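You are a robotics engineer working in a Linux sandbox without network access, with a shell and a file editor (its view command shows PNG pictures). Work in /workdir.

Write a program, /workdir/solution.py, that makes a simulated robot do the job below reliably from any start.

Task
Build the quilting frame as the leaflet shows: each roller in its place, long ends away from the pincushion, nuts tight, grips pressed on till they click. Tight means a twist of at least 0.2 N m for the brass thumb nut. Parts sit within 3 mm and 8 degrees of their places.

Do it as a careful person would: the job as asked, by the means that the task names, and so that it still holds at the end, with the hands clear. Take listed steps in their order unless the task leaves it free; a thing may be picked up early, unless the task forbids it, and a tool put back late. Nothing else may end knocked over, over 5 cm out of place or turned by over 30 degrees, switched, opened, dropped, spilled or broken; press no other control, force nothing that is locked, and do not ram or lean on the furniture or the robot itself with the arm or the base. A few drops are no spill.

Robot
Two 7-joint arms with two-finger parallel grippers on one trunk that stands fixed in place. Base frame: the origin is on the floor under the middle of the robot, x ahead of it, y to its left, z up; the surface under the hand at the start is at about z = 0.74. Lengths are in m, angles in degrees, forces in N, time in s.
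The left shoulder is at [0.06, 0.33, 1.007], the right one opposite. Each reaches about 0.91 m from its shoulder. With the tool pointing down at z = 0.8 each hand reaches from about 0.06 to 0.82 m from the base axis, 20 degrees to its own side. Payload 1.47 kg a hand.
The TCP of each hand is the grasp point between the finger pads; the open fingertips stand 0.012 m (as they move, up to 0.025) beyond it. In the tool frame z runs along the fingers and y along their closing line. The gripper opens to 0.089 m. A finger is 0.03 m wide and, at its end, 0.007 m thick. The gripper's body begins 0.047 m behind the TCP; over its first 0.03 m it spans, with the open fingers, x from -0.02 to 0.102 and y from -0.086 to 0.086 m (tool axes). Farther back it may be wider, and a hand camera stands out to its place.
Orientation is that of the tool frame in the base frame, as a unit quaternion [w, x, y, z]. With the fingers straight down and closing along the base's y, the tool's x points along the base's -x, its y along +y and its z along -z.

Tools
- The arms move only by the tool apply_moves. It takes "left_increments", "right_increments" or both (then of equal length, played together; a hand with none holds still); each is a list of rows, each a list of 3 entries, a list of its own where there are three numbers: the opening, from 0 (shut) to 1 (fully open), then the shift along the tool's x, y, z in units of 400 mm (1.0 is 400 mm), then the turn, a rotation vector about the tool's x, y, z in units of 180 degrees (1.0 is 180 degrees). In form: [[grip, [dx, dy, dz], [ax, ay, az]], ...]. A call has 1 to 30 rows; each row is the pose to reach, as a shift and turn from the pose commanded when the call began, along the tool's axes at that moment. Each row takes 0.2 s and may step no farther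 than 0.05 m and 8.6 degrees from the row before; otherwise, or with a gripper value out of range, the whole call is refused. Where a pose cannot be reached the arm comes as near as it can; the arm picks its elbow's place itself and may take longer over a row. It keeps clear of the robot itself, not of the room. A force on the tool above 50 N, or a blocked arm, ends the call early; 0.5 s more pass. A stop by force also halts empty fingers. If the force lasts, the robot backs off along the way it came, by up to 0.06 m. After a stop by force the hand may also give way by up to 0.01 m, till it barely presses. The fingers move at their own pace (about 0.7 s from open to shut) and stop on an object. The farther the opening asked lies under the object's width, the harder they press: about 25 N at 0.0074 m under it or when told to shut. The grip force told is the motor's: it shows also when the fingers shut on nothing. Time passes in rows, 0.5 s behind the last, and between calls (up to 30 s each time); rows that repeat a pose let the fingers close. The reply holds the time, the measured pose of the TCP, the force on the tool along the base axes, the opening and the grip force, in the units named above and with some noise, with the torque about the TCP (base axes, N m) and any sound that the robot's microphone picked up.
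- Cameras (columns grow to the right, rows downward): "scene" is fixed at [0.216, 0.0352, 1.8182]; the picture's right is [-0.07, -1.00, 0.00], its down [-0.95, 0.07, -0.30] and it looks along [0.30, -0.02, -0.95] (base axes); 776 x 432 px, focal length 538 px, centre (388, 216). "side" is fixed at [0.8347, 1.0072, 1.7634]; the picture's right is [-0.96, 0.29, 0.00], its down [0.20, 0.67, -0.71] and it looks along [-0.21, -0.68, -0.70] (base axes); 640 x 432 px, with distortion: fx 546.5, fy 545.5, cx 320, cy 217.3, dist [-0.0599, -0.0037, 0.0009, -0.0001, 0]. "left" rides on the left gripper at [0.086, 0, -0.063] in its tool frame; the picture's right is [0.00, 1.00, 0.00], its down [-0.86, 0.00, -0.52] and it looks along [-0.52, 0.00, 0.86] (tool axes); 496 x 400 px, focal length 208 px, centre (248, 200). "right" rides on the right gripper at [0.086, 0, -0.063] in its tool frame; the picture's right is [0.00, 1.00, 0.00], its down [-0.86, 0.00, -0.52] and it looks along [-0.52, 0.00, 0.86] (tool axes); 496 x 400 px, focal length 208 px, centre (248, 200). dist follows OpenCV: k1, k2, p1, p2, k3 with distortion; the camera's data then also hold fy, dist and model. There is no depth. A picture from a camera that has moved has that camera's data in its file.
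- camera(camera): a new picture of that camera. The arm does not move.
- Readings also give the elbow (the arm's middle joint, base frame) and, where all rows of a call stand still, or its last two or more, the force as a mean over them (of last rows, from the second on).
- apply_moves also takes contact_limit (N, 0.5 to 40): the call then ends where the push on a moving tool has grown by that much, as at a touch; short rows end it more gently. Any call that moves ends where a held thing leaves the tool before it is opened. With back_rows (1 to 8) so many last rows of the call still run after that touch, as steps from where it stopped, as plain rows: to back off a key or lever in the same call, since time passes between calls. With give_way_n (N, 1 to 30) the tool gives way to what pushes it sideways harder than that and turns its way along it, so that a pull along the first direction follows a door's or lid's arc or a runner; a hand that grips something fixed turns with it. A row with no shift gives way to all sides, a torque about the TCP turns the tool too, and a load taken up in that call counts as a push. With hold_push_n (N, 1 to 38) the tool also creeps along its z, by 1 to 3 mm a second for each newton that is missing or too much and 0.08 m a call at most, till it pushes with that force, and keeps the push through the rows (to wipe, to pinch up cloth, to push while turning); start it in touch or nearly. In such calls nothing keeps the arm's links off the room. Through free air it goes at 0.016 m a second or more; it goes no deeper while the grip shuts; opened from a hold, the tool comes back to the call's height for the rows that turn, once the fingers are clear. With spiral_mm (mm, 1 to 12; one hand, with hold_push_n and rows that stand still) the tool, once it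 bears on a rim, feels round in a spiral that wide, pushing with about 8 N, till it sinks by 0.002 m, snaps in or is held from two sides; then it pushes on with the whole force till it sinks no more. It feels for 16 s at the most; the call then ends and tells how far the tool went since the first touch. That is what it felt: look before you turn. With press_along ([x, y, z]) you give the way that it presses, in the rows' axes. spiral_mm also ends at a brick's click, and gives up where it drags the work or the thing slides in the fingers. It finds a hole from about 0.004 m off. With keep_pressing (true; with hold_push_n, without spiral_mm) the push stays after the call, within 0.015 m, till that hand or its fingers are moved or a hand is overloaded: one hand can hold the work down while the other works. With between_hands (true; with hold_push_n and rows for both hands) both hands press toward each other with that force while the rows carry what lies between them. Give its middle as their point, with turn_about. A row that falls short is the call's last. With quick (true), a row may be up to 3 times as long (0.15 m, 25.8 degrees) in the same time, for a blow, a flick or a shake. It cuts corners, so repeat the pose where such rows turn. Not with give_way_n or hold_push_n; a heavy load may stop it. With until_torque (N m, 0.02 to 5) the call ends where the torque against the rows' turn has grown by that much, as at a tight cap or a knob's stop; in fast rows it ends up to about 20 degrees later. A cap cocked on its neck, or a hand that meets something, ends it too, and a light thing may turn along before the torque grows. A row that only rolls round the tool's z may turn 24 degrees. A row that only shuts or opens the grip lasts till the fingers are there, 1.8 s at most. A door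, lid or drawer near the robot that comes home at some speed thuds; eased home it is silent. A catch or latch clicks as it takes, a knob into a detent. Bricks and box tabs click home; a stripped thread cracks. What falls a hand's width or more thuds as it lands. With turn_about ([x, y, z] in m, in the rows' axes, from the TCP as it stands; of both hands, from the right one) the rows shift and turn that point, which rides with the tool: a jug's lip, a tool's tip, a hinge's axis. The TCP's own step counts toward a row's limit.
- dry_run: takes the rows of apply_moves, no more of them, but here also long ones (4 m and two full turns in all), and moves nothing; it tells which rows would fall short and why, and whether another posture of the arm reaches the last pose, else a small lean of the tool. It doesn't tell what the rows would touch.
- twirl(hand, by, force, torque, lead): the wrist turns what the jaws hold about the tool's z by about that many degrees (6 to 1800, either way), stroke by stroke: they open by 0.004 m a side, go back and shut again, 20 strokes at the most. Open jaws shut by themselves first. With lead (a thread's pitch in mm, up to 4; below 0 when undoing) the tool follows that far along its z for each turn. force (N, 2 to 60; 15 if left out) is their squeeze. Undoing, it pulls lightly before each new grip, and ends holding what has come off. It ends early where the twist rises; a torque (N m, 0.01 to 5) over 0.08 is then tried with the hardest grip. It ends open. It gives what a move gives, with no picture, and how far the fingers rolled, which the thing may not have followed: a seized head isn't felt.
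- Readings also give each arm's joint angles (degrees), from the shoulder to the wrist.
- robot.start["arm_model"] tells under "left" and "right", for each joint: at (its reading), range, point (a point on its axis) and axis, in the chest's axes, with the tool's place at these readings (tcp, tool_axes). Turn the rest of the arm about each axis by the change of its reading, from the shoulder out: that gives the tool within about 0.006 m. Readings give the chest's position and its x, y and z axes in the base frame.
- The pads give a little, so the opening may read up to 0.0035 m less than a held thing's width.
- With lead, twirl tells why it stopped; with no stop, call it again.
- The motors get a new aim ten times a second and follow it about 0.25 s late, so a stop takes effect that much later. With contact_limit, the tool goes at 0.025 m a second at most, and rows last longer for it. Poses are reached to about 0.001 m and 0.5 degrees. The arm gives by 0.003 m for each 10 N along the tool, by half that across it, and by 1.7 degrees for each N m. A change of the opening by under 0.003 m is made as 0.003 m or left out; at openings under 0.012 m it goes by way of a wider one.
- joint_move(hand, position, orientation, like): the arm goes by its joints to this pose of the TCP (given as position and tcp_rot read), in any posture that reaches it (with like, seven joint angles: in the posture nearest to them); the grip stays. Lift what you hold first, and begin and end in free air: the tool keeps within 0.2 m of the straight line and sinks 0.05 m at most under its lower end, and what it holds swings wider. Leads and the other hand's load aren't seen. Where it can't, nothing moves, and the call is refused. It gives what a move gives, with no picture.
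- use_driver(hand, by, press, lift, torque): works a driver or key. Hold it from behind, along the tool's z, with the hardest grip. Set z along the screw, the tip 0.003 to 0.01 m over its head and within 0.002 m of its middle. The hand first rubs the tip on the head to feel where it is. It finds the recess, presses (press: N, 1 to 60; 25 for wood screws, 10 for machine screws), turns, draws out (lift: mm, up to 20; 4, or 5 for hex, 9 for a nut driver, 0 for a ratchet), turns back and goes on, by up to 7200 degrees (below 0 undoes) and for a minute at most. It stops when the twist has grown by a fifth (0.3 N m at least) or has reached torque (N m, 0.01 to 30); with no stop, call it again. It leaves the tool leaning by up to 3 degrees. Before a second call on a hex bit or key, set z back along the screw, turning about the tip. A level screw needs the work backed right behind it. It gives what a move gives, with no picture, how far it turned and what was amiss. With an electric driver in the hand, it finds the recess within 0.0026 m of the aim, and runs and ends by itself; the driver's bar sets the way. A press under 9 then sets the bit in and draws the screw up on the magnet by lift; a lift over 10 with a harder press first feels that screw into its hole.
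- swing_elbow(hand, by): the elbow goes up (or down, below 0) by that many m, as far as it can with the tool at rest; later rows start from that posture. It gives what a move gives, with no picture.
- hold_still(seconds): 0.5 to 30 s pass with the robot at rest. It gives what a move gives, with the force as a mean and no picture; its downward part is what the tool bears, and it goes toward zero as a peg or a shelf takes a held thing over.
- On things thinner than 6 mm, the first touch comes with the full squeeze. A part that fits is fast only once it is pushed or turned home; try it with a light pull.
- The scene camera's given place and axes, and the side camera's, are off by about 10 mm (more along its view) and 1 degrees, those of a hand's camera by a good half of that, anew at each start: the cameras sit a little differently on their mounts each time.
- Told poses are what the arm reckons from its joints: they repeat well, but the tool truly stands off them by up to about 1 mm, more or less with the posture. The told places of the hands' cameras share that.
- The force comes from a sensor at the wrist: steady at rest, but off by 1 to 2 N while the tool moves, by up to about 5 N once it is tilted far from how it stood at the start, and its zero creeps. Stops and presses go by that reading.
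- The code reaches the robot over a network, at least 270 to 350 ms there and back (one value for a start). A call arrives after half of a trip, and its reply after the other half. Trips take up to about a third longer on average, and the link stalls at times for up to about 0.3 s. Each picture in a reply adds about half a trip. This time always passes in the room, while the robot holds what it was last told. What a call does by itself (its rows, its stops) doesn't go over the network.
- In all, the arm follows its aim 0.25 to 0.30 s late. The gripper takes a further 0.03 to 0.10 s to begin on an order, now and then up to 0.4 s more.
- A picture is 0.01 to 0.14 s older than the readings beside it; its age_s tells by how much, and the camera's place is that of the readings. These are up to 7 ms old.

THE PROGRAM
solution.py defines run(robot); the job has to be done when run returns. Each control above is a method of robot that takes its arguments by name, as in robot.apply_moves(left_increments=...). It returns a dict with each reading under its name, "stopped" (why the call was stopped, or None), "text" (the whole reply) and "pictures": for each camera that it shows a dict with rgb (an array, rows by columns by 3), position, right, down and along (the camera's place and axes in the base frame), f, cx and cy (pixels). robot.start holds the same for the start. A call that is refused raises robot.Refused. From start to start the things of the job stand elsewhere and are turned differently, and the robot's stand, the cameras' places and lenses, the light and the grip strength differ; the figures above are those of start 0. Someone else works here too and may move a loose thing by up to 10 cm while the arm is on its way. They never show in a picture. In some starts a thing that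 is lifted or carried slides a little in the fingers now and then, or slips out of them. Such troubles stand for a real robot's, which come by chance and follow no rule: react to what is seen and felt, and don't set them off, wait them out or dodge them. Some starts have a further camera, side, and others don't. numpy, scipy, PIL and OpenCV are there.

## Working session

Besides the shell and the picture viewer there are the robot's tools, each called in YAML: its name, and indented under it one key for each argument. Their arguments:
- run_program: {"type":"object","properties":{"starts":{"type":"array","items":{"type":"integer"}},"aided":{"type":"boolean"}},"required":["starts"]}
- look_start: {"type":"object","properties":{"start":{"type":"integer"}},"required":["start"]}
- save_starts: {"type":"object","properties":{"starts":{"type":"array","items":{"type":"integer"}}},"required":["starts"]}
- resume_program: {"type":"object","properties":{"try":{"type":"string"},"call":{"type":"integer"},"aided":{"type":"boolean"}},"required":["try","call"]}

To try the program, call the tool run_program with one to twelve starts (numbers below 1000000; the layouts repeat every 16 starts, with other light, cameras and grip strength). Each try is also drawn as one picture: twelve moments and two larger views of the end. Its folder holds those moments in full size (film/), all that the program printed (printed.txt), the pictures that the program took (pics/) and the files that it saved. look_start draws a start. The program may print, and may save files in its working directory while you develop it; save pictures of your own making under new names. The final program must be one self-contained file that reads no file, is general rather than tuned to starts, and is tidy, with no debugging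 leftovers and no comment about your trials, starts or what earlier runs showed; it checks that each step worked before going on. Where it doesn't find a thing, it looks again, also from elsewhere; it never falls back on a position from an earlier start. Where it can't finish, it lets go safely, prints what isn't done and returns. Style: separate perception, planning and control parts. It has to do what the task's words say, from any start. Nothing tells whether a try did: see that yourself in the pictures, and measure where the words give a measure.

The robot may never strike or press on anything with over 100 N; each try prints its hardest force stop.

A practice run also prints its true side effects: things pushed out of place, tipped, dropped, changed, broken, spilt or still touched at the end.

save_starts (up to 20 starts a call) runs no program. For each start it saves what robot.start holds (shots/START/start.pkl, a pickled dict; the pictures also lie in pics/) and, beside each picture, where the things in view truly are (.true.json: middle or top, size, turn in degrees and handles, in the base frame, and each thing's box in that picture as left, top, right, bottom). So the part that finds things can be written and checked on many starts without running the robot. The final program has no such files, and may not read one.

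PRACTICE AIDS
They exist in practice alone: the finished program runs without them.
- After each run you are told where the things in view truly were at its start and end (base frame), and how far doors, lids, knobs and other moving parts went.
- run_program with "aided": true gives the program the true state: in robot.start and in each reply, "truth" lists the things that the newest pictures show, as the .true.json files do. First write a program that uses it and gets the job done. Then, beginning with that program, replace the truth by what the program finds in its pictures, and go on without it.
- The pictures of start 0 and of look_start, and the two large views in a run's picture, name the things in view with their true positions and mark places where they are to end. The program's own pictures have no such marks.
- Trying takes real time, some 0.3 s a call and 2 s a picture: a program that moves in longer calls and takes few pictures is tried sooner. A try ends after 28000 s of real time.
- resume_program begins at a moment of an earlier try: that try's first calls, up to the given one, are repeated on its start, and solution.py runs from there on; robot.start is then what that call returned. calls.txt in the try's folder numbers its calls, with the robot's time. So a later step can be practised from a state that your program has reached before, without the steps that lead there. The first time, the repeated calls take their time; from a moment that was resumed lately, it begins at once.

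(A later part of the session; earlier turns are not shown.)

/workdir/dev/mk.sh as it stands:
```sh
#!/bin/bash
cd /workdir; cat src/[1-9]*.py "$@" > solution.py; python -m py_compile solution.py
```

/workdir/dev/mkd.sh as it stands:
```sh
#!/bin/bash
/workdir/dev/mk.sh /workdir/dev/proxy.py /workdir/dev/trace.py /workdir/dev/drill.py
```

```bash
cd /workdir; cat src/6_planning.py
```

```text
MARGINS = np.array([0.001, 0.003, 0.006, 0.012])  # gaps between the hand and other things
MARGIN_COSTS = np.array([0, 5.0, 1.5, 0.4])
TRAVEL_HEIGHT = MAT + STUD_TOP + 0.027
EASY_POSTURE, POSTURE_SCALE = np.array([20, 0, 0, 100, 0, 60, 0]), np.array([70, 80, 70, 200, 70, 200, 250])
IMPOSSIBLE = 1e3
ASKEW_COST = 25  # for putting a part on that was not lying flat when it was taken
STROKE_OPENING, HANDOVER_OPENING, HANDOVER_STAND_OFF = 0.035, 0.050, 0.15
LONGEST_STROKE = 168
FINGER_TAPER = 0.5  # how fast a finger's bulk grows from its tip


@functools.lru_cache(maxsize=32)
def hand_points(opening):
    """Points on the surface of the hand. All but the fingers' ends are given some extra room."""
    fingers = finger_solids(opening)
    bulk = [Solid(s.centre - s.half - 0.002, s.centre + s.half + 0.002, s.axis) for s in fingers[4:] + list(PALM_SOLIDS)]
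    backs = [(x, side * (opening / 2 + 0.007 + FINGER_TAPER * up), tip_length(opening) - up)
             for x in np.linspace(-0.016, 0.016, 9) for side in (1, -1) for up in np.arange(0.002, 0.045, 0.003)]
    return np.float32(np.concatenate([s.skin(0.004) for s in fingers[:4]] + [s.skin(0.007) for s in bulk] + [backs]))


@functools.lru_cache(maxsize=None)
def part_points(kind):
    return np.concatenate([solid.skin(0.008) for solid in kind.shape.solids])


def easy_postures(arm, pose):
    """The postures for a pose, with costs for being near a joint's limit, stretched out, unusual or refused before."""
    joints = arm.kinematics.postures(pose, 7)
    spare = np.minimum(arm.kinematics.limits[:, 1] - joints, joints - arm.kinematics.limits[:, 0])
    cost = (np.maximum(0, 30 - spare) ** 2).sum(1) / 200 + np.maximum(0, 52 - joints[:, 3]) ** 2 / 100
    for refused in arm.refused:
        cost += 12 * (np.abs(joints - refused).max(1) < 30)
    return joints, cost + (((joints - EASY_POSTURE) / POSTURE_SCALE) ** 2).sum(1)


def first_posture(arm, pose):
    """A posture for a pose while the room is unknown: on its way the arm swings out no farther than it has to."""
    joints, cost = easy_postures(arm, pose)
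    plain = np.abs(joints[:, [0, 4]]).max(1) < 75
    centres, radii = arm.kinematics.spheres(np.linspace(arm.joints, joints[plain], 9))
    rightmost = (radii - centres[..., 1]).max(-1)
    outward = np.maximum(0, rightmost.max(0) - np.maximum(rightmost[0], 0.46)) + np.maximum(0, rightmost[-1] - 0.45) / 20
    sinking = np.maximum(0, min(arm.pose[2, 3], pose[2, 3]) - centres[:, :, -1, 2].min(0))
    return joints[plain][np.argmin(cost[plain] + 2000 * (outward + sinking))]


def terraces(solid, pose):
    """Heights, with the outlines of flat layers up to them, that together cover a solid from above."""
    points = carry(pose, solid.corners)
    top = points[:, 2].max()
    if solid.axis is None or abs(pose[2, solid.axis]) > 0.05:
        return [(top, points)]
    levels = top - solid.half[solid.across[0]] * np.array([2.1, 0.7, 0.4, 0.2, 0])
    return [(high, points[points[:, 2] > low - 0.002]) for low, high in zip(levels, levels[1:])]


class Room:
    """What the hands and the arms have to keep clear of. Grips on the frame leave room for each other by design."""

    def __init__(self, scene, *without):
        self.scene, self.grid = scene, scene.grid(0.0015)
        things = [(BASE, scene.base)] + ([] if scene.rack is None else [(RACK, scene.rack)])
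        things += [(part.kind.shape, part.pose) for part in scene.loose if part not in without]
        things += [(seat.kind.shape, scene.base @ seat.pose) for seat in scene.filled if seat not in without and seat.kind is not GRIPS]
        layers = [layer for shape, pose in things for solid in shape.solids for layer in terraces(solid, pose)]
        tops = np.zeros(self.grid.size, np.float32)
        for height, points in sorted(layers + terraces(RING, scene.base), key=lambda layer: layer[0]):
            self.grid.paint(tops, points, height)
        ground = np.float32(scene.ground(self.grid.points(0), 0.006) + 0.0015)
        self.heights = np.stack([np.maximum(ground, cv2.dilate(tops, disc(round(m / self.grid.cell))) + m / 2) for m in MARGINS], -1)

    def free_space(self, points):
        """The distance from the leaflet, which leans back behind the mat, and from the wall to the mat's right."""
        x, y, z = np.moveaxis(carry(inverse(self.scene.mat), points), -1, 0)
        leaflet = np.maximum(0.9 * (MAT_HALF[0] + 0.005 + 0.45 * z - x), np.abs(y) - 0.33)
        return np.minimum(leaflet, y + MAT_HALF[1] + 0.2)

    def lifts(self, poses, points):
        """For each pose and each margin, by how much the points have to be raised to keep that margin."""
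        lifts = []
        for pose in poses:
            placed = points @ np.float32(pose[:3, :3].T) + np.float32(pose[:3, 3])
            low = placed[placed[:, 2] < max(TRAVEL_HEIGHT + 0.03, placed[:, 2].min() + 0.01)]
            lift = (self.heights[self.grid.cells(low)] - low[:, 2:]).max(0)
            lifts.append(np.where(self.free_space(placed[::7]).min() < MARGINS, IMPOSSIBLE, lift))
        return np.array(lifts)

    def squeeze(self, poses, opening):
        """For each pose how far the hand has to be raised to touch nothing, and a cost for how narrow it then is."""
        lifts = self.lifts(poses, hand_points(opening))
        raised = np.maximum(lifts[:, 0], 0)
        return raised, (lifts > raised[:, None] + MARGINS / 2 + 1e-4) @ MARGIN_COSTS

    def arm_gaps(self, arm, joints, other_joints):
        """How near each posture comes to the room, the things on the table, the shoulders' columns and the other arm."""
        centres, radii = arm.kinematics.spheres(joints)
        links, link_radii = centres[..., :-2, :], radii[:-2]
        beside_frame = np.abs(carry(inverse(self.scene.base), links)[..., :2]) - BOARD_HALF
        frame = np.maximum(beside_frame.max(-1), links[..., 2] - MAT - STUD_TOP)
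        room = np.minimum(np.minimum(self.free_space(links), frame), links[..., 2] - MAT - LEG) - link_radii
        from_shoulders = centres[..., 4:, None, :] - np.array([arm.kinematics.shoulder, arm.other.kinematics.shoulder])
        from_shoulders[..., 2] = np.maximum(from_shoulders[..., 2], 0)
        column = np.linalg.norm(from_shoulders, axis=-1).min(-1) - radii[4:] - 0.085
        others, other_radii = arm.other.kinematics.spheres(other_joints)
        apart = np.linalg.norm(centres[..., None, :] - others, axis=-1) - radii[:, None] - other_radii
        return np.minimum(np.minimum(room.min(-1), column.min(-1)), apart.min((-1, -2)))

    def posture(self, arm, pose, near=None, pull=90.0):
        """The cost and the joint angles of the best posture for a pose."""
        joints, cost = easy_postures(arm, pose)
        if not len(joints):
            return IMPOSSIBLE, None
        if near is not None:
            cost += (((joints - near) / pull) ** 2).sum(1)
        likely = np.argsort(cost)[:120:2]
        gaps = self.arm_gaps(arm, joints[likely], arm.other.joints if arm.other.engaged else arm.other.home)
        cost = cost[likely] + 60 * np.maximum(0, 0.04 - gaps) + IMPOSSIBLE * (gaps < 0.005)
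        return cost.min(), joints[likely[cost.argmin()]]

    def clear_way(self, arm, start, end):
        """Whether the arm, its hand and its load keep clear while the joints go straight to other angles."""
        way = np.linspace(start, end, 3 + int(np.abs(end - start).max() / 6))
        points = np.float32(np.r_[hand_points(FULL_OPENING)[::5], arm.load_points()])
        lifts = self.lifts([arm.kinematics.forward(joints) for joints in way], points)[:, 2]
        gaps = self.arm_gaps(arm, way, arm.other.joints)
        return lifts[1:-1].max() < max(-0.012, lifts[0]) and gaps[1:].min() > min(0, gaps[0] - 0.005)

    def vias(self, arm, end):
        """Postures above and nearer to the robot than the straight way to another one."""
        first, last, vias = arm.kinematics.forward(arm.joints), arm.kinematics.forward(end), []
        for rise, back, share in itertools.product((0.06, 0.13), (0.03, 0.11), (0.5, 0.2, 0.8, 0, 1)):
            joints = arm.joints + share * (end - arm.joints)
            pose = arm.kinematics.forward(joints)
            pose[:3, 3] = between(first, last, share)[:3, 3] + rise * Z - back * X
            cost, via = self.posture(arm, pose, joints, 30)
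            vias += [via] * bool(cost < IMPOSSIBLE)
        return vias + [arm.home]

    def route(self, arm, end):
        """The fewest postures that lead to another one through free air, or None."""
        if self.clear_way(arm, arm.joints, end):
            return [end]
        ways, unreached = [[arm.joints]], dict(enumerate(self.vias(arm, end)))
        for way in ways:
            for k in [k for k, via in unreached.items() if self.clear_way(arm, way[-1], via)]:
                ways.append(way + [unreached.pop(k)])
                if self.clear_way(arm, ways[-1][-1], end):
                    return ways[-1][1:] + [end]
        return None


def equivalents(kind, pose):
    """The poses in which a part looks the same and its y axis is about level."""
    x, _, z = pose[:3, :3].T
    if kind in ROLLERS:
        across = unit(np.cross(Z, x))
        return [make_pose(pose[:3, 3], np.c_[x, across, np.cross(x, across)])]
    if kind.fallen:
        return [pose]
    if not kind.long and abs(z[2]) < np.cos(np.radians(10)):
        across = unit(np.cross(Z, z))
        pose = make_pose(pose[:3, 3], np.c_[np.cross(across, z), across, z])
    step = 180 if kind.long or abs(z[2]) < np.cos(np.radians(10)) else 15
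    poses = [pose @ make_pose(ORIGIN, turn(Z, spin)) for spin in range(0, 360, step)]
    if kind in (LEGS, BARS):
        poses += [p @ turned(np.eye(4), turn(Y, 180), kind.middle) for p in poses]
        poses = [p for p in poses if p[2, 2] > -0.5]
    return [p for p in poses if abs(p[2, 1]) < 0.5]


def biting(kind, pose, tilt, toward, along):
    """The tool's pose with the part between the pads, so far along it, and the fingers leaning by tilt from straight down."""
    square = pose @ make_pose((along, 0, kind.bite), tool_rotation(toward))
    tool = square @ make_pose(ORIGIN, turn(Y, tilt - tilt_of(square)))
    return tool @ make_pose((0.008 * np.clip(tilt / 25, -1, 1), 0, kind.depth - tip_length(kind.width)))


def travel_pose(tool, load=()):
    """The pose straight above at which the hand and its load pass over everything."""
    lowest = carry(tool, np.r_[hand_points(FULL_OPENING)[::5], np.reshape(load, (-1, 3))])[:, 2].min()
    return shifted(tool, (TRAVEL_HEIGHT - min(lowest, tool[2, 3] + 0.024 * tool[2, 2])) * Z)


def plan_lift(room, arm):
    """Poses that take a load up. Where there is room and reach they first take it away from the table's edge."""
    tool, load, mat = arm.pose, arm.load_points(), room.scene.mat
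    above = travel_pose(tool, load)
    inward = max(0, 0.06 - MAT_HALF[0] - carry(inverse(mat) @ tool, load.mean(0))[0]) * mat[:3, 0]
    if norm(inward) < 0.01 or room.posture(arm, shifted(above, inward), arm.joints, 40)[0] > 12:
        return [above]
    points = np.float32(np.r_[hand_points(arm.opening), load])
    for height in np.arange(0.02, above[2, 3] - tool[2, 3], 0.02):
        way = [shifted(tool, height * Z), shifted(tool, (height + 0.01) * Z + inward), shifted(above, inward)]
        if room.lifts([between(*way[:2], share) for share in np.linspace(0, 1, 10)], points)[:, -1].max() < 0:
            return way
    return [above]


@dataclass
class Visit:
    """A pose for the tool, and the posture in which to come down to it."""
    tool: np.ndarray
    cost: float
    opening: float
    hold: np.ndarray  # the part's pose in the tool's frame
    raised: float = 0.0
    above: np.ndarray = None
    joints: np.ndarray = None
    onward: "Visit" = None  # at a handover, the other hand's visit


@dataclass
class Goal:
    """Where a part is to be put: a seat on the frame, or a free spot on the mat."""
    pose: np.ndarray
    drop: float = 0.003
    seat: Seat = None


def seat_goal(scene, seat):
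    return Goal(scene.base @ seat.pose, seat.drop, seat)


@dataclass
class Transfer:
    """How an arm takes a part and puts it at a goal. The cost includes a move that has to follow."""
    arm: object
    part: Part
    goal: Goal
    pick: Visit
    place: Visit
    cost: float


def reachable(room, arm, kind, visits, bound=IMPOSSIBLE, keep=None):
    """The cheapest of some visits once the arm's postures count too. With keep, straying from that pose costs."""
    def price(visit):
        return visit.cost + (0 if keep is None else np.dot(gap(keep, visit.tool), (150, 1 / 6)))

    best = None
    for visit in sorted(visits, key=price):
        cost = price(visit)
        if cost + 0.3 >= bound:
            break
        low_cost, low = room.posture(arm, visit.tool, None if keep is None else arm.joints, 40)
        if cost + low_cost < bound:
            above = travel_pose(visit.tool, carry(visit.hold, part_points(kind)))
            high_cost, joints = room.posture(arm, above, low, 40)
            if cost + max(low_cost, high_cost) < bound:
                bound = cost + max(low_cost, high_cost)
                best = replace(visit, cost=bound, above=above, joints=joints)
    return best


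def possible_picks(room, part):
    """Ways to take a part, grouped by how they hold it."""
    kind, groups = part.kind, {}
    tilts = (-15, 0, 10, 20, 30, 40) if kind.long else (-24, -19, -14, 0, 10, 20, 30, 40, 55, 70)
    alongs = (0, 0.02, -0.02, 0.04, -0.04, 0.07, -0.07) if kind.long else (0,)
    options = list(itertools.product(equivalents(kind, part.pose), tilts, (0, 180) if kind in ROLLERS or kind.fallen else (0,), alongs))
    tools = [biting(kind, *option) for option in options]
    for spare, spare_cost in ((0.016, 0), (0.008, 2)) if options else ():
        for (frame, tilt, _, along), tool, raised, narrow in zip(options, tools, *room.squeeze(tools, kind.width + spare)):
            tool = shifted(tool, raised * Z)
            hold = inverse(tool) @ frame
            bite = carry(hold, (along, 0, kind.bite))
            if abs(bite[0]) < 0.0115 and bite[2] < tip_length(kind.width) - 0.0008:
                missed = sum(distance < 0.012 and angle < 20 for distance, angle in (gap(tool, miss) for miss in room.scene.misses))
                cost = narrow + spare_cost + 400 * raised + (tilt / 28) ** 2 + 70 * abs(along) + 6 * missed
                key = along, *np.round(hold[:3, 0 if kind in ROLLERS else 2] * 8), *np.round(hold[:3, 0] * kind.long)
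                groups.setdefault(key, []).append(Visit(tool, cost, kind.width + spare, hold, raised))
    return sorted(groups.values(), key=lambda group: min(visit.cost for visit in group))


def held_at(kind, hold):
    """How far along a part the fingers are."""
    return carry(inverse(hold), tip_length(kind.width) * Z)[0]


def possible_places(room, kind, hold, goal):
    """Ways to put a held part at a goal. A long part goes on the frame only when held near its middle."""
    tools = [pose @ inverse(hold) for pose in equivalents(kind, goal.pose)]
    tools = [tool for tool in tools if -26 < tilt_of(tool) < 82]
    if not tools or (goal.seat and abs(held_at(kind, hold)) > 0.05):
        return []
    opening = kind.width + 0.006
    return [Visit(tool, narrow + 100 * raised + (tilt_of(tool) / 40) ** 2, opening, hold, raised)
            for tool, raised, narrow in zip(tools, *room.squeeze(tools, opening)) if raised <= goal.drop]


def plan_handover(room, arm, held, bound):
    """Where to hold out a fallen part so that the other hand can take it the right way up, or None."""
    (kind, frame), other, best = held.kind.fallen, arm.other, None
    in_hand, at = held.pose @ frame, held_at(held.kind, held.pose)
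    own_hand = KDTree(carry(inverse(in_hand), hand_points(held.kind.width + 0.02)))
    takings = [biting(kind, np.eye(4), 0, toward, at + side * 0.055) for side in (1, -1) for toward in (0, 180) if side * at < 0.01]
    takings = [taking for taking in takings if own_hand.query(carry(taking, hand_points(HANDOVER_OPENING)), distance_upper_bound=0.01)[0].min() > 0.008]
    for (x, z), lean, yaw in itertools.product(((0.45, 1.0), (0.51, 1.02)), (45, 90), (0, 180)):
        pose = make_pose((x, 0, z), turn(X, lean * arm.kinematics.outward) @ turn(Z, yaw))
        tool = pose @ inverse(in_hand)
        cost, joints = room.posture(arm, tool) if tool[2, 2] < 0.1 and tool[1, 2] * arm.kinematics.outward < 0 else (IMPOSSIBLE, None)
        for taking in takings if cost < bound else ():
            near_cost, near = room.posture(other, pose @ taking)
            above = pose @ taking @ make_pose(-HANDOVER_STAND_OFF * Z)
            far_cost, far = room.posture(other, above, near, 40)
            if cost + max(near_cost, far_cost) < bound:
                bound = cost + max(near_cost, far_cost)
                onward = Visit(pose @ taking, bound, HANDOVER_OPENING, inverse(taking), 0, above, far)
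                best = Visit(tool, bound, held.kind.width + 0.02, held.pose, 0, tool, joints, onward)
    return best


def needs_righting(kind, goal):
    return bool(kind.fallen and goal.seat)


def plan_place(room, arm, held, goal, bound=40):
    if needs_righting(held.kind, goal):
        return plan_handover(room, arm, held, bound)
    return reachable(room, arm, held.kind, possible_places(room, held.kind, held.pose, goal), bound)


def plan_transfer(room, arms, part, goal, keep=None, picks=None):
    """The best way for one of the arms to take a part and put it at a goal, or None."""
    best, bound = None, 60
    askew = goal.seat and not part.kind.fallen and not room.scene.lies_flat(part)
    for group in possible_picks(room, part) if picks is None else picks:
        if min(visit.cost for visit in group) + 1 > bound:
            break
        placeable = needs_righting(part.kind, goal) or possible_places(room, part.kind, group[0].hold, goal)
        for arm in arms if placeable else ():
            pick = reachable(room, arm, part.kind, group, bound - 0.5, keep)
            place = pick and plan_place(room, arm, Part(part.kind, pick.hold), goal, bound - pick.cost)
            if place:
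                bound = pick.cost + place.cost
                best = Transfer(arm, part, goal, pick, place, bound + ASKEW_COST * bool(askew))
    return best


def free_spots(room, kind, rest, near):
    """Poses on the mat, well apart and the nearest to a point first, where a part can be set down."""
    scene, points, spots = room.scene, np.float32(part_points(kind)), []
    for x, y, yaw in itertools.product(np.arange(-0.13, 0.14, 0.02), np.arange(-0.38, 0.39, 0.02), np.arange(0, max(rest.period, 1), 90)):
        pose = make_pose(ORIGIN, scene.mat[:3, :3] @ turn(Z, yaw) @ rest.rotation)
        offsets = carry(pose, points - kind.middle)
        pose[:3, 3] = carry(scene.mat, (x, y, 0)) * (1, 1, 0) + (MAT - offsets[:, 2].min()) * Z - pose[:3, :3] @ kind.middle
        spots.append((norm(pose[:2, 3] - near[:2]), pose))
    chosen = []
    for _, pose in sorted(spots, key=lambda spot: spot[0]):
        placed = carry(pose, points[::3])
        like_another = any(gap(pose, other)[0] < 0.05 and gap(pose, other)[1] < 20 for other in chosen)
        if like_another or not scene.over_mat(placed, -0.012).all() or scene.misses_near(pose[:3, 3]):
            continue
        if room.heights[room.grid.cells(np.r_[placed, placed + 0.008 * pose[:3, 1], placed - 0.008 * pose[:3, 1]])][:, -1].max() < MAT + 0.003:
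            chosen.append(pose)
            yield pose


def spots_for(room, kind, y, count, rests=None):
    """Free spots near the mat's front edge, for the usual way of lying first."""
    near = carry(room.scene.mat, (-0.1, 0, 0)) * (1, 0, 1) + y * Y
    for rest in rests or [rest for rest in kind.rests if not rest.lift][:1 if kind.long else 2]:
        yield from (Goal(pose) for pose in itertools.islice(free_spots(room, kind, rest, near), count))


def plan_put_away(room, arm, origins):
    """A goal and a visit for the held part: a free spot, else the place that it came from, else a spot to drop it just as it is."""
    kind, y = arm.held.kind, arm.pose[1, 3]
    as_held = [Rest(tool_rotation(0, tilt) @ arm.held.pose[:3, :3]) for tilt in (0, 25)]
    drops = (replace(goal, drop=0.02) for goal in spots_for(room, kind, y, 16, as_held))
    for goals in (spots_for(room, kind, y, 16), [Goal(origin, 0.01) for origin in origins], drops):
        plans = ((goal, plan_place(room, arm, arm.held, goal)) for goal in goals)
        plans = list(itertools.islice((plan for plan in plans if plan[1]), 4))
        if plans:
            return min(plans, key=lambda plan: plan[1].cost)
    return None


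def plan_relay(room, arms, part, goal):
    """A way to get a part to a free spot from which it can go on to its goal, or None."""
    picks, found = possible_picks(room, part), []
    for spot in spots_for(room, part.kind, goal.pose[1, 3] / 3, 10) if picks else ():
        transfer = plan_transfer(room, arms, part, spot, picks=picks)
        onward = transfer and plan_transfer(room, arms, Part(part.kind, spot.pose), goal)
        if onward:
            found.append(replace(transfer, cost=transfer.cost + onward.cost + 3))
        if len(found) == 3:
            break
    return min(found, key=lambda transfer: transfer.cost, default=None)


def plan_clearing(scene, arms, part):
    """A way to move a neighbour away that keeps the hands from a part, or None."""
    def distance(other):
        return norm(other.middle() - part.middle())

    for other in sorted((other for other in scene.loose if other is not part and distance(other) < 0.13), key=distance):
        room = Room(scene, other)
        if possible_picks(Room(scene, part, other), part):
            spots = (spot for spot in spots_for(room, other.kind, scene.mat[1, 3], 14) if gap(spot.pose, part.pose)[0] > 0.14)
            for transfer in filter(None, (plan_transfer(room, arms, other, spot) for spot in spots)):
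                return transfer
    return None


def plan_next(scene, arms, seats):
    """The next transfer toward filling some seats, or None. Parts from the left go to seats on the left, and go first."""
    options = []
    for kind in dict.fromkeys(seat.kind for seat in seats):
        parts = sorted((part for part in scene.loose if part.kind.upright is kind), key=lambda part: -part.middle()[1])
        goals = sorted((seat_goal(scene, seat) for seat in seats if seat.kind is kind), key=lambda goal: -goal.pose[1, 3])
        for (i, part), (j, goal) in itertools.product(enumerate(parts), enumerate(goals)):
            options.append((scene.misses_near(part.middle()) + (i != j) / 2, part, goal))
    options = [option[1:] for option in sorted(options, key=lambda option: option[0])]
    best = None
    for planner, count, good_enough in ((plan_transfer, 8, 9), (plan_relay, 3, 18)):
        for part, goal in options[:count]:
            if best is None or best.cost > good_enough:
                transfer = planner(Room(scene, part), arms, part, goal)
                best = transfer if transfer and (best is None or transfer.cost < best.cost) else best
    return best or next(filter(None, (plan_clearing(scene, arms, part) for part in dict(options))), None)


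def aligned(tool, held, target):
    """The tool's pose, turned as little as can be, with the held part at a target."""
    axis = 0 if held.kind.long else 2
    now, wanted = tool[:3, :3] @ held.pose[:3, axis], target[:3, axis]
    rotation = shortest_turn(now, wanted * np.sign(now @ wanted)) @ tool[:3, :3]
    return make_pose(carry(target, held.kind.middle) - rotation @ carry(held.pose, held.kind.middle), rotation)


def first_look(tool, held, way):
    """A pose over a seat, with the part just higher than the studs and so far aside that it does not hide them."""
    if held.kind is GRIPS:
        aside = 0.03 * way
    elif held.kind in (CHEEKS, BARS):
        aside = 0.017 * tool[:3, 1]
    else:
        aside = -0.022 * unit(np.cross(tool[:3, 1], -Z)) * (held.kind in (LEGS, NUTS))
    lowest = carry(tool, np.r_[carry(held.pose, part_points(held.kind)), hand_points(held.kind.width)])[:, 2].min()
    return shifted(tool, aside + (MAT + STUD_TOP + 0.008 - lowest) * Z)


def plan_home(room, arm):
    """A posture out of the other arm's way."""
    poses = [make_pose((0.33, y * arm.kinematics.outward, 1.08), tool_rotation(0, 10)) for y in (0.42, 0.38, 0.34, 0.30, 0.26)]
    postures = [room.posture(arm, pose) for pose in poses if room.free_space(pose[:3, 3]) > 0.17]
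    return min(((cost + 0.3 * k, joints) for k, (cost, joints) in enumerate(postures)), key=lambda option: option[0])[1]


def plan_look(room, arm, point, toward, height):
    """The cost, the pose and the posture with which a hand camera sees a point from a height above it."""
    options = []
    for swing, tilt in itertools.product((0, 25, -25, 50, -50, 80, -80), (31, 20, 10, 0)):
        rotation = tool_rotation(toward + swing, tilt)
        sight = rotation @ TOLD_MOUNT[:3, 2]
        pose = make_pose(point + sight * height / sight[2] - rotation @ TOLD_MOUNT[:3, 3], rotation)
        cost, joints = room.posture(arm, pose, arm.joints, 150)
        blocked = room.lifts([pose], hand_points(FULL_OPENING))[0, -1] > -0.02
        options.append((cost + abs(swing) / 40 + (31 - tilt) / 15 + IMPOSSIBLE * blocked, pose, joints))
    return min(options, key=lambda option: option[0])


@dataclass
class Strokes:
    """An arm, the lean of its fingers, and the headings between which it turns a nut."""
    arm: object
    tilt: float
    first: float
    last: float
    middle: float
    joints: np.ndarray  # at the middle heading


def plan_strokes(room, arms, nut):
    """The strokes with the widest arc, or None."""
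    best, best_merit = None, 25
    headings = np.arange(-180, 180, 8)
    for tilt in (0, 15, 30, 40):
        tools = [stroke_pose(nut, toward, tilt) for toward in headings]
        raised, narrow = room.squeeze(tools, STROKE_OPENING)
        for arm in arms:
            postures = [room.posture(arm, tool) if up < 0.001 else (IMPOSSIBLE, None) for tool, up in zip(tools, raised)]
            seed = int(np.argmin([cost for cost, _ in postures] + narrow))
            if postures[seed][0] > 6:
                continue
            ends = []
            for way in (1, -1):
                k, joints = 0, postures[seed][1]
                while abs(k) < 21 and raised[(seed + k + way) % len(tools)] < 0.001:
                    cost, onward = room.posture(arm, tools[(seed + k + way) % len(tools)], joints, 12)
                    if cost > 6:
                        break
                    k, joints = k + way, onward
                ends.append(headings[seed] + 8 * k)
            first = min(ends[0], max(headings[seed] + LONGEST_STROKE / 2, ends[1] + LONGEST_STROKE))
            ends = first, max(ends[1], first - LONGEST_STROKE)
            merit = (ends[0] - ends[1]) * (1 - tilt / 200) * (1.0 if arm.side == "left" else 0.85)
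            if merit > best_merit:
                best, best_merit = Strokes(arm, tilt, *ends, headings[seed], postures[seed][1]), merit
        if best_merit > 110:
            break
    return best


def stroke_pose(nut, toward, tilt):
    """The tool's pose on a nut, with the lowest corner of the pads just above the nut's foot."""
    rotation = tool_rotation(toward, tilt)
    tool = make_pose(nut + NUTS.bite * Z, rotation) @ make_pose((0.008 * min(1, tilt / 25), 0, -tip_length(NUTS.width)))
    corner = carry(tool, (-0.016, 0, tip_length(NUTS.width)))
    return shifted(tool, rotation[:, 2] * (nut[2] + 0.0025 - corner[2]) / rotation[2, 2])


def plan_backstop(room, arm, roller):
    """The pose and posture in which shut fingers stand a little way behind a roller's short end."""
    options, along = [], roller[:3, 0]
    for lean, half in itertools.product((0, 10, -10, 20, -20, 30, -30), (180, 0)):
        rotation = turn(along, lean) @ tool_rotation(heading(along) + half)
        tip = carry(roller, (-SHORT_END - 0.016 - 0.012, 0, 0)) + 0.007 * rotation[:, 2]
        tool = make_pose(tip - tip_length(0) * rotation[:, 2], rotation)
        raised, narrow = room.squeeze([tool], 0)
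        if raised[0] < 0.001:
            options.append(Visit(tool, narrow[0] + (lean / 15) ** 2 + (half == 0), 0, make_pose(-0.05 * Z)))
    return reachable(room, arm, NUTS, options, 30)
```

```bash
cd /workdir; cat src/4_detection.py
```

```text
def mat_grey(view, region):
    """The colour of the mat: the middle of the nearly neutral pixels in a region of the picture."""
    pixels = view.smooth[region & ~view.fingers]
    tint = np.abs(np.diff(np.log(pixels + 4), axis=1))
    pixels = pixels[(tint[:, 0] < 0.17) & (tint[:, 1] < 0.2) & (pixels[:, 1] > 45)]
    return np.median(pixels, axis=0) if len(pixels) > 300 else np.full(3, 120.0)


def colour_classes(view, grey):
    """For each colour how much of it each pixel has. Colours are taken relative to the mat's grey."""
    levels = np.log((view.smooth + 4) / (grey + 4))
    red, yellow, light = levels[..., 0] - levels[..., 1], levels[..., 1] - levels[..., 2], levels[..., 1]
    neutral = (np.abs(red) < 0.11) & (np.abs(yellow) < 0.15)
    brass = (yellow > 0.6) & (red < 0.55) & (yellow > 1.7 * np.abs(red))
    classes = {
        "grey": neutral & (light > -0.8) & (light < 0.4),
        "white": neutral * np.clip((light - 0.05) / 0.3, 0, 1.5),
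        "black": (np.abs(red) < 0.14) * (np.abs(yellow) < 0.2) * np.clip((-light - 0.1) / 0.6, 0, 2),
        "beech": (red > 0.08) & (yellow > red) & ~brass,
        "walnut": (red > 0.11) & (red < 0.55) & (yellow < red) & (yellow > 0.1 * red) & (light < 0.15),
        "brass": brass | (view.smooth[..., 1] > 243),
        "red": (red > 0.45) & (yellow < 0.4 * red),
        "green": (red < -0.15) & (yellow > 0.13),
        "blue": (red < -0.08) & (yellow < -0.18),
    }
    return {name: np.float32(amount) for name, amount in classes.items()}


def disc(radius):
    return cv2.getStructuringElement(cv2.MORPH_ELLIPSE, (2 * radius + 1,) * 2)


def grown(mask, pixels):
    return cv2.dilate(np.uint8(mask), disc(pixels)).astype(bool)


class Grid:
    """Square cells over a rectangle of the table, x down the rows and y along them."""

    def __init__(self, low, high, cell):
        self.low, self.cell = np.array(low[:2], float), cell
        self.size = np.ceil((np.array(high[:2]) - self.low) / cell).astype(int) + 1

    def points(self, z):
        xy = self.low + self.cell * np.moveaxis(np.mgrid[:self.size[0], :self.size[1]], 0, -1)
        return np.concatenate([xy, np.full(xy.shape[:2] + (1,), z)], -1)

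    def cells(self, points):
        index = np.clip(np.rint((points[..., :2] - self.low) / self.cell).astype(int), 0, self.size - 1)
        return index[..., 0], index[..., 1]

    def paint(self, image, corners, value):
        at = (corners[:, 1::-1] - self.low[::-1]) / self.cell
        cv2.fillConvexPoly(image, cv2.convexHull(np.round(at * 8).astype(np.int32)), value, shift=3)

    def footprint(self, solids, pose):
        mask = np.zeros(self.size, np.uint8)
        for solid in solids:
            self.paint(mask, carry(pose, solid.corners), 1)
        return mask.astype(bool)


def level_map(grid, z, sights):
    """Lays sights on a level plane: +1 speaks for their colour, -1 against it."""
    points, total, weight = grid.points(z), 0, 0
    for sight in sights:
        at = np.float32(np.clip(sight.view.project(points), -9, 9999))
        seen = cv2.remap(np.float32(sight.usable), at, None, cv2.INTER_NEAREST) / ((points - sight.view.eye) ** 2).sum(-1) ** 2
        total, weight = total + seen * (2 * cv2.remap(sight.amount, at, None, cv2.INTER_LINEAR) - 1), weight + seen
    return np.float32(total / np.maximum(weight, 1e-6))


def footprint_peaks(grid, evidence, solids, yaws, rim, count, least):
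    """The places and turns at which a footprint has the most evidence inside and the least round it."""
    radius = grid.cell * np.ceil((max(np.linalg.norm(s.corners[:, :2], axis=1).max() for s in solids) + rim) / grid.cell)
    patch, scores = Grid((-radius, -radius), (radius - 1e-9, radius - 1e-9), grid.cell), []
    for yaw in yaws:
        inner = patch.footprint(solids, make_pose(ORIGIN, turn(Z, yaw)))
        outer = grown(inner, round(rim / grid.cell)) & ~inner
        scores.append(cv2.filter2D(evidence, -1, np.float32(inner / inner.sum() - outer / outer.sum()) / 2, borderType=cv2.BORDER_CONSTANT))
    best, best_yaw, peaks = np.max(scores, axis=0), np.argmax(scores, axis=0), []
    while len(peaks) < count and best.max() > least:
        cell = np.unravel_index(best.argmax(), best.shape)
        peaks.append((grid.low + grid.cell * np.array(cell), yaws[best_yaw[cell]], float(best[cell])))
        best[grown(grid.footprint(solids, make_pose((*peaks[-1][0], 0), turn(Z, peaks[-1][1]))), 2)] = -9
    return peaks


def edge_strength(view):
    """For each pixel how surely an edge runs through it."""
    slopes = np.stack([cv2.Sobel(view.smooth, cv2.CV_32F, *order) for order in ((1, 0), (0, 1))], -1)
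    return np.float32(np.clip(np.sqrt((slopes ** 2).sum((-1, -2))) / 50, 0, 1))


def outline_peaks(grid, evidence, outline, yaws, allowed, count):
    """The allowed places, and the turns, at which the points of an outline have the most evidence."""
    radius = grid.cell * np.ceil(np.linalg.norm(outline[:, :2], axis=1).max() / grid.cell)
    patch, scores = Grid((-radius, -radius), (radius - 1e-9, radius - 1e-9), grid.cell), []
    for yaw in yaws:
        kernel = np.zeros(patch.size, np.float32)
        np.add.at(kernel, patch.cells(outline @ turn(Z, yaw).T), 1 / len(outline))
        scores.append(cv2.filter2D(evidence, -1, kernel, borderType=cv2.BORDER_CONSTANT))
    best, best_yaw = np.where(allowed, np.max(scores, axis=0), -9), np.argmax(scores, axis=0)
    for _ in range(count):
        cell = np.unravel_index(best.argmax(), best.shape)
        yield grid.low + grid.cell * np.array(cell), yaws[best_yaw[cell]]
        cv2.circle(best, (int(cell[1]), int(cell[0])), round(0.012 / grid.cell), -9, -1)


class Sight:
    """How much of one colour each pixel of a view has, and which pixels can be trusted."""

    def __init__(self, view, amount, usable):
        self.view, self.amount, self.usable = view, amount, usable

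    def match(self, solids, pose, search=0.0):
        """How much more of the colour lies inside a silhouette than round it, less if much of it is hidden.

        The silhouette is shifted by up to `search` metres; the best shift is told in pixels.
        """
        scale = self.view.focal / max(0.05, self.view.in_camera(pose[:3, 3])[2])
        rim, slack = max(2, round(0.004 * scale)), round(search * scale)
        mask = self.view.silhouette(solids, pose)
        x, y, w, h = cv2.boundingRect(np.uint8(mask))
        if w * h < 25:
            return 0.0, np.zeros(2)
        inner = np.pad(mask[y:y + h, x:x + w], rim)
        outer = grown(inner, rim) & ~inner
        pad = rim + slack
        corner = np.float32([[1, 0, pad - x], [0, 1, pad - y]])
        usable, amount = (cv2.warpAffine(np.float32(image), corner, (w + 2 * pad, h + 2 * pad)) for image in (self.usable, self.amount))
        seen_in, seen_out, sum_in, sum_out = (cv2.matchTemplate(image, np.float32(region), cv2.TM_CCORR)
                                              for image in (usable, usable * amount) for region in (inner, outer))
        scores = np.minimum(1, sum_in / (seen_in + 5) - sum_out / (seen_out + 5)) * np.minimum(1, 1.5 * seen_in / inner.sum())
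        scores -= 0.03 * (np.mgrid[-slack:slack + 1, -slack:slack + 1] ** 2).sum(0) / max(1, slack) ** 2
        return float(scores.max()), np.array(np.unravel_index(scores.argmax(), scores.shape))[::-1] - slack


@dataclass(eq=False)
class Part:
    kind: Kind
    pose: np.ndarray
    score: float = 0.0

    def middle(self):
        return carry(self.pose, self.kind.middle)


ON_A_LEVEL = np.array([0.010, 0.010, 0.0005, 0.3, 0.3, 10])
ASKEW = np.array([0.010, 0.010, 0.003, 7, 7, 10])
PROPPED = np.array([0.010, 0.010, 0.010, 10, 7, 10])
STILL_THERE, FOUND, SURE = 0.5, 0.55, 0.78  # means of silhouette match and edge support


class Scene:
    """What is known of the mat, the frame, the rollers' rack and the loose parts."""

    def __init__(self):
        self.mat = self.base = self.rack = None
        self.filled = []  # the seats that have their parts
        self.loose = []
        self.misses = []  # the tool's poses in failed tries to take something or to set it down
        self.last_seen = None  # where a part was before it went missing

    def frame(self):
        """The base with everything that has been put on it."""
        shape = Shape().include(BASE, np.eye(4))
        for seat in self.filled:
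            shape.include(seat.kind.shape, seat.pose)
        return shape

    def fixtures(self):
        return [(self.frame(), self.base)] + ([] if self.rack is None else [(RACK, self.rack)])

    def over_mat(self, points, border=0.0):
        return np.all(np.abs(carry(inverse(self.mat), points)[..., :2]) < MAT_HALF + border, -1)

    def over_table(self, points, border=0.0):
        """The table ends a little in front of the mat, and the leaflet stands behind it."""
        local = carry(inverse(self.mat), points)
        return (local[..., 0] > -MAT_HALF[0] - 0.04 - border) & np.all(np.abs(local[..., :2]) < MAT_HALF + (0.1, 0.2), -1)

    def ground(self, points, border=0.0):
        """The height of the table, the mat or the board under each point."""
        over_board = np.all(np.abs(carry(inverse(self.base), points)[..., :2]) < BOARD_HALF + border, -1)
        return np.where(over_board, MAT + BOARD, np.where(self.over_mat(points, border), MAT, TABLE))

    def lies_flat(self, part):
        """Whether a part is sure to lie on one level. One that does not stays askew between the pads."""
        ground = self.ground(carry(part.pose, part.kind.shape.corners()), 0.002)
        even = np.ptp(ground) == 0 or (ground.max() <= MAT and self.over_mat(part.middle(), -0.01))
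        return part.kind in ROLLERS or (even and (not part.kind.long or angle_between(part.pose[:3, 2], Z) < 3))

    def colours(self, view):
        if not hasattr(view, "colours"):
            points = view.on_mat_level
            region = np.all(np.abs(points[..., :2] - (0.55, 0)) < (0.18, 0.5), -1) if self.mat is None else self.over_mat(points)
            view.colours = colour_classes(view, mat_grey(view, region))
        return view.colours

    def find_mat(self, views):
        shape = Shape(0.005).block(*MAT_HALF, MAT - TABLE)
        grid = Grid((0.15, -0.7), (1.05, 0.8), 0.005)
        evidence = level_map(grid, MAT, [Sight(v, self.colours(v)["grey"], ~v.fingers) for v in views])
        evidence = cv2.morphologyEx(evidence, cv2.MORPH_CLOSE, np.ones((3, 11)))
        peaks = footprint_peaks(grid, evidence, shape.solids, range(-9, 10, 3), 0.025, 1, 0.2)
        for xy, yaw, _ in peaks:
            shape.edges = shape.edges[shape.edges[:, 0, 2] > MAT - TABLE - 1e-6]
            self.mat = fit_shape(views, shape, make_pose((*xy, TABLE), turn(Z, yaw)), ON_A_LEVEL, (6, 4, 3)).pose
        return bool(peaks)

    def grid(self, cell):
        return Grid(self.mat[:2, 3] - MAT_HALF - (0.08, 0.2), self.mat[:2, 3] + MAT_HALF + (0.1, 0.2), cell)

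    def find_base(self, views):
        """Finds the board as the place where the mat does not show, and its way round by the studs and the ring."""
        grid, frame = self.grid(0.005), self.frame()
        sights = [Sight(v, 1 - self.colours(v)["grey"], ~v.fingers & self.over_mat(v.on_mat_level, -0.003)) for v in views]
        peaks = footprint_peaks(grid, level_map(grid, MAT + BOARD / 2, sights), BASE.solids[:1], range(0, 180, 4), 0.02, 2, 0.2)
        fits = [fit_shape(views, frame, make_pose((*xy, MAT), turn(Z, yaw + half)), ON_A_LEVEL, (10, 6, 4, 3, 2))
                for xy, yaw, _ in peaks for half in (0, 180)]
        best = max(fits, key=lambda fit: fit.support, default=None)
        if best is None or best.support < 0.35:
            return False
        self.base = best.pose
        return True

    def covered(self, view, parts):
        """The pixels that show the hand, what stands on the board, or one of some parts."""
        covered = view.fingers | view.silhouette(self.frame().solids[1:] + [RING], self.base)
        for part in parts:
            covered |= view.silhouette(part.kind.shape.solids, part.pose)
        return covered

    def sight(self, view, kind, others):
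        """A view's evidence for a kind of part, less the hand, the other things and backgrounds of its colour."""
        covered, points, amount = self.covered(view, others), view.on_mat_level, self.colours(view)[kind.colour]
        alike = np.zeros_like(covered)
        if kind.colour in ("black", "white", "walnut"):
            alike = ~self.over_table(points, -0.003)
        if kind.colour == "beech":
            alike = ~self.over_mat(points, -0.003) | grown(view.silhouette(BASE.solids[:1], self.base), 1)
            if self.rack is not None:
                alike |= view.silhouette(RACK.solids, self.rack)
        return Sight(view, amount, ~covered & ~(alike & (amount > 0.3)))

    def forget_moved(self, view, held=None):
        """Strikes off the loose parts that a view should show and does not."""
        things = self.loose + ([Part(held.kind, view.tool @ held.pose)] if held else [])
        silhouettes = {part: view.silhouette(part.kind.shape.solids, part.pose) for part in things}
        cover, sights = np.sum(list(silhouettes.values()), axis=0), {}
        for part in list(self.loose):
            solids = part.kind.shape.solids[part.kind.coloured]
            if norm(view.eye - part.middle()) > 0.36 or not view.clear_of_hand(carry(part.pose, solids[0].corners)).all():
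                continue
            if part.kind not in sights:
                sights[part.kind] = self.sight(view, part.kind, [])
            sight = Sight(view, sights[part.kind].amount, sights[part.kind].usable & (cover == silhouettes[part]))
            if sight.usable[silhouettes[part]].mean() > 0.7 and sight.match(solids, part.pose, 0.004)[0] < 0.3:
                self.loose.remove(part)

    def track_frame(self, view, hiding=()):
        """Follows the frame, which slides a little as it is worked on. Tells whether it was seen."""
        frame, spread = self.frame(), np.array([0.008, 0.008, 0.0002, 0.05, 0.05, 3])
        fit = fit_shape([view], frame, self.base, spread, (5, 3, 2, 1.5), others=hiding)
        if fit.support < 0.6:
            starts = [shifted(self.base, turn(Z, angle) @ X * 0.009) for angle in range(0, 360, 60)]
            fit = max([fit] + [fit_shape([view], frame, start, spread, (7, 4, 3, 2, 1.5), others=hiding) for start in starts], key=lambda f: f.support)
        if fit.support < 0.4 or fit.count < 60:
            return False
        self.base = make_pose((*fit.pose[:2, 3], MAT), turn(Z, heading(fit.pose[:3, 0])))
        return True

    def locate(self, view, seat, hiding):
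        """The pose of a seat, by its landmark."""
        spread = np.array([0.0015, 0.0015, 0.0001, 0.02, 0.02, 0.5])
        axes = np.eye(3)
        if seat.kind is GRIPS:
            spread, axes = np.array([0.001, 0.0015, 0.0005, 0.02, 0.02, 0.02]), self.base[:3, :3]
        fit = fit_shape([view], seat.landmark, self.base, spread, (2.5, 2, 1.5, 1.5), axes, hiding)
        return (fit.pose if fit.support > 0.4 and fit.count > 8 else self.base) @ seat.pose

    def height_over_seat(self, view, seat):
        """How far short of its seat a part is, or None if it is not there."""
        pose = self.base @ seat.pose
        spread = np.array([0.001, 0.001, 0.004, 0.5, 1.5, 0.5])
        if seat.kind is NUTS:  # it may sit cocked on the start of the thread
            spread = np.array([0.0015, 0.0015, 0.004, 6, 6, 0.5])
        fits = [fit_shape([view], seat.kind.shape, shifted(pose, rise * pose[:3, 2]), spread, (3, 2, 1.5, 1.5), pose[:3, :3], self.fixtures())
                for rise in (0, 0.006, 0.012)]
        best = max(fits, key=lambda fit: fit.support)
        if best.support > 0.4 and best.count > 15:
            return carry(inverse(pose), best.pose[:3, 3])[2]
        if seat.kind is NUTS and self.sight(view, NUTS, []).match(NUTS.shape.solids, shifted(pose, NUT_START * Z), 0.004)[0] > 0.5:
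            return NUT_START
        return None

    def missing(self, kind):
        return kind.count - sum(thing.kind.upright is kind for thing in self.filled + self.loose)

    def misses_near(self, point):
        return sum(norm(miss[:2, 3] - point[:2]) < 0.035 for miss in self.misses)

    def add_part(self, part, least):
        """Takes up a part that shows well enough and is not one that is known already."""
        new = part and part.score > least and all(norm(part.middle() - other.middle()) > 0.015 for other in self.loose)
        self.loose += [part] if new else []
        return new

    def find_parts(self, views, kinds=KINDS):
        """Looks for the parts that are not accounted for."""
        grid = self.grid(0.003)
        for kind in kinds:
            if self.missing(kind) <= 0:
                continue
            solids = kind.shape.solids[kind.coloured]
            z = MAT + kind.rests[0].lift + kind.middle[2] - kind.shape.corners()[:, 2].min()
            evidence = level_map(grid, z, [self.sight(view, kind, self.loose) for view in views])
            yaws = range(0, 180, 4) if kind.long else [0]
            for xy, yaw, _ in footprint_peaks(grid, evidence, solids, yaws, 0.008, self.missing(kind) + 3, 0.2):
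                point = np.array([*xy, z])
                for chosen in best_views(views, carry(make_pose(point - kind.middle, turn(Z, yaw)), solids[0].corners)):
                    if self.missing(kind) <= 0 or self.add_part(Examination(self, chosen, kind, point, self.loose).best(yaw), FOUND):
                        break
            rollers = [part for part in self.loose if part.kind in ROLLERS]
            if self.rack is None and len(rollers) == 3:
                self.rack = make_pose(np.mean([part.middle() for part in rollers], axis=0), rollers[0].pose[:3, :3])

    def find_by_outline(self, view, kind):
        """Looks for a long part by its edges: on the table or the board its colour does not set it off."""
        centre, found = view.on_level(view.centre, MAT), []
        grid, colour = Grid(centre - 0.25, centre + 0.25, 0.002), self.colours(view)[kind.colour] * ~self.covered(view, self.loose)
        edges = Sight(view, edge_strength(view) * grown(colour, 2), ~grown(view.fingers, 3))
        for rest, ground in itertools.product(kind.rests[:2], (TABLE, MAT + BOARD)):
            lying = fallen_over(kind, rest.roll)
            points = lying.shape.edges[:, 0]
            top = points[points[:, 2] > points[:, 2].max() - 1e-6]
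            allowed = (np.abs(self.ground(grid.points(0)) - ground) < 0.01) & self.over_table(grid.points(0))
            for xy, yaw in outline_peaks(grid, level_map(grid, ground + top[0, 2], [edges]), top, np.arange(0, rest.period, 3), allowed, 3):
                guess = Part(lying, make_pose((*xy, ground), turn(Z, yaw)))
                part = Examination(self, [view], kind, guess.middle(), self.loose).confirm(guess)
                if part and colour[view.silhouette(lying.shape.solids, part.pose)].mean() > 0.7:
                    found.append(replace(part, score=part.score - rest.handicap))
        self.add_part(max(found, key=lambda part: part.score, default=None), 0.6)


class Examination:
    """Compares some views with the ways in which a kind of part may lie near a point."""

    def __init__(self, scene, views, kind, point, others):
        self.scene, self.views, self.kind, self.point = scene, views, kind, point
        self.sights = [scene.sight(view, kind, others) for view in views]
        near = [part for part in others if norm(part.middle() - point) < 0.06 + 0.1 * (kind.long + part.kind.long)]
        self.hiding = scene.fixtures() + [(part.kind.shape, part.pose) for part in near]

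    def settled(self, kind, rest, yaw, point):
        """The pose in which a part rests with its middle on the first view's ray through a point."""
        eye, rotation = self.views[0].eye, turn(Z, yaw) @ rest.rotation
        offsets = (np.r_[kind.shape.corners(), kind.shape.edges[::3, 0]] - kind.middle) @ rotation.T
        for _ in range(2):
            ground = self.scene.ground(point + offsets, -0.004)
            if not kind.long:  # too short to lean on the board
                ground = np.minimum(ground, max(MAT, self.scene.ground(point)))
            z = (ground - offsets[:, 2]).max() + rest.lift
            point = eye + (point - eye) * (z - eye[2]) / (point[2] - eye[2])
        return make_pose(point - rotation @ kind.middle, rotation)

    def guess(self, rest, yaw):
        """The part at a pose where its silhouette covers its colour, scored by how well it does."""
        view, kind = self.views[0], fallen_over(self.kind, rest.roll)
        solids, pose = kind.shape.solids[kind.coloured], self.settled(kind, rest, yaw, self.point)
        score, shift = self.sights[0].match(solids, pose, 0.012)
        middle = carry(pose, kind.middle)
        pose = self.settled(kind, rest, yaw, view.on_level(view.project(middle) + shift, middle[2]))
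        return Part(kind, pose, np.mean([score] + [sight.match(solids, pose, 0.002)[0] for sight in self.sights[1:]]))

    def fitted(self, part, spread, handicap=0.0, least_match=0.0):
        """The part moved onto the pictures' edges, with its score; None if too little of it shows."""
        kind = part.kind
        fit = fit_shape(self.views, kind.shape, part.pose, spread, (4, 3, 2, 1.5, 1.5), others=self.hiding)
        match = np.mean([sight.match(kind.shape.solids[kind.coloured], fit.pose)[0] for sight in self.sights])
        return Part(kind, fit.pose, (fit.support + max(match, least_match)) / 2 - handicap) if fit.count > 15 else None

    def confirm(self, part):
        """A part, fitted from where it is thought to lie. Its edges will do if a shadow spoils its colour."""
        level = np.abs(part.pose[2, :3]).max() > np.cos(np.radians(1.5))
        return self.fitted(part, ON_A_LEVEL if level else ASKEW, 0.02, 0.55)

    def as_resting(self, rest, guess):
        """A guess, fitted; None if what is seen rules that way of lying out."""
        kind = guess.kind
        uneven = not rest.lift and np.ptp(self.scene.ground(carry(guess.pose, kind.shape.solids[0].corners))) > 0
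        if guess.score < 0.25 or (rest.at_step and not uneven):
            return None
        spread = PROPPED if rest.propped else ASKEW if uneven and (kind.long or rest.period) else ON_A_LEVEL
        part = self.fitted(guess, spread, rest.handicap)
        if part and rest.mark and fit_shape(self.views, rest.mark, part.pose, ON_A_LEVEL / 10, (2, 1.5)).support < 0.7:
            return None
        return None if part and rest.at_step and angle_between(part.pose[:3, 2], Z) < 13 else part

    def likeliest(self, rests, yaw, count):
        """Fits of so many of the best guesses for some ways of lying."""
        step = 180 if self.kind.long else 22.5
        guesses = [(rest, self.guess(rest, yaw + angle)) for rest in rests for angle in np.arange(0, max(1, rest.period), step)]
        guesses.sort(key=lambda guess: -guess[1].score)
        return list(filter(None, (self.as_resting(*guess) for guess in guesses[:count])))

    def best(self, yaw, known=None):
        """The part as it fits the pictures best, or None."""
        found = [part for rest in self.kind.rests for part in self.likeliest([rest], yaw, 3)]
        if known:
            found += filter(None, [self.confirm(known)])
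        if self.kind.long and found and max(part.score for part in found) < SURE:
            found += self.likeliest(propped_rests(self.kind), yaw, 6)
        return max(found, key=lambda part: part.score, default=None)


def best_views(views, points):
    """For each camera its one or two nearest views that show some points, the camera with the nearest first."""
    shown = sorted(((norm(v.eye - points.mean(0)) / share ** 2, k) for k, v in enumerate(views)
                    if (share := v.clear_of_hand(points).mean()) > 0.5))
    by_camera = {}
    for _, k in shown:
        by_camera.setdefault(views[k].side, []).append(views[k])
    return [chosen[:2] for chosen in by_camera.values()]


def held_pose(view, held):
    """The pose of a held part in the tool's frame. It may have slid down or tipped between the pads.

    The fingers hide much of a small part, so its picture counts no more than where it was taken.
    """
    kind, pose, axes = held.kind, view.tool @ held.pose, view.tool[:3, :3]
    bite = carry(view.tool, (tip_length(kind.width) - kind.depth) * Z)
    down = -Z if axes[2, 2] < -0.7 else axes[:, 2]
    spread = np.array([0.0015, 0.0004, 0.0004, 0.3, 1.5, 0.3] if kind.long else [0.0005, 0.0003, 0.0001, 0.1, 0.1, 0.1])
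    found = []
    for slide, tip in itertools.product((0, 0.004, 0.008, 0.013), (0, -5, 5, -11, 11) if kind.long else (0,)):
        start = shifted(turned(pose, turn(axes[:, 1], tip), bite), slide * down)
        fit = fit_shape([view], kind.shape, start, spread, (3, 2, 1.5, 1.5), axes)
        found.append((fit.support - 0.12 * bool(slide or tip), between(start, fit.pose, 1 if kind.long else 0.5)))
    return inverse(view.tool) @ max(found, key=lambda option: option[0])[1]


def locate_nut(views, guess, height_spread):
    """The foot of a nut that sits on its stud."""
    fit = fit_shape(views, NUTS.shape, make_pose(guess), np.array([0.003, 0.003, height_spread, 0.1, 0.1, 0.1]), (5, 3, 2, 1.5, 1.5))
    return fit.pose[:3, 3] if fit.support > 0.4 else guess
```

```bash
cd /workdir; dev/mkd.sh; cat dev/lg.sh
```

```text
#!/bin/bash
sed -e 's/stopped in row \([0-9]*\) ([a-z]* hand): /r\1 /' -e 's/; the commanded pose.*//' -e 's/the force on the tool changed by as much as was asked/touch/' -e "s/'contact_limit'/cl/" -e "s/, /,/g" -e "s/'//g" "$@"
```

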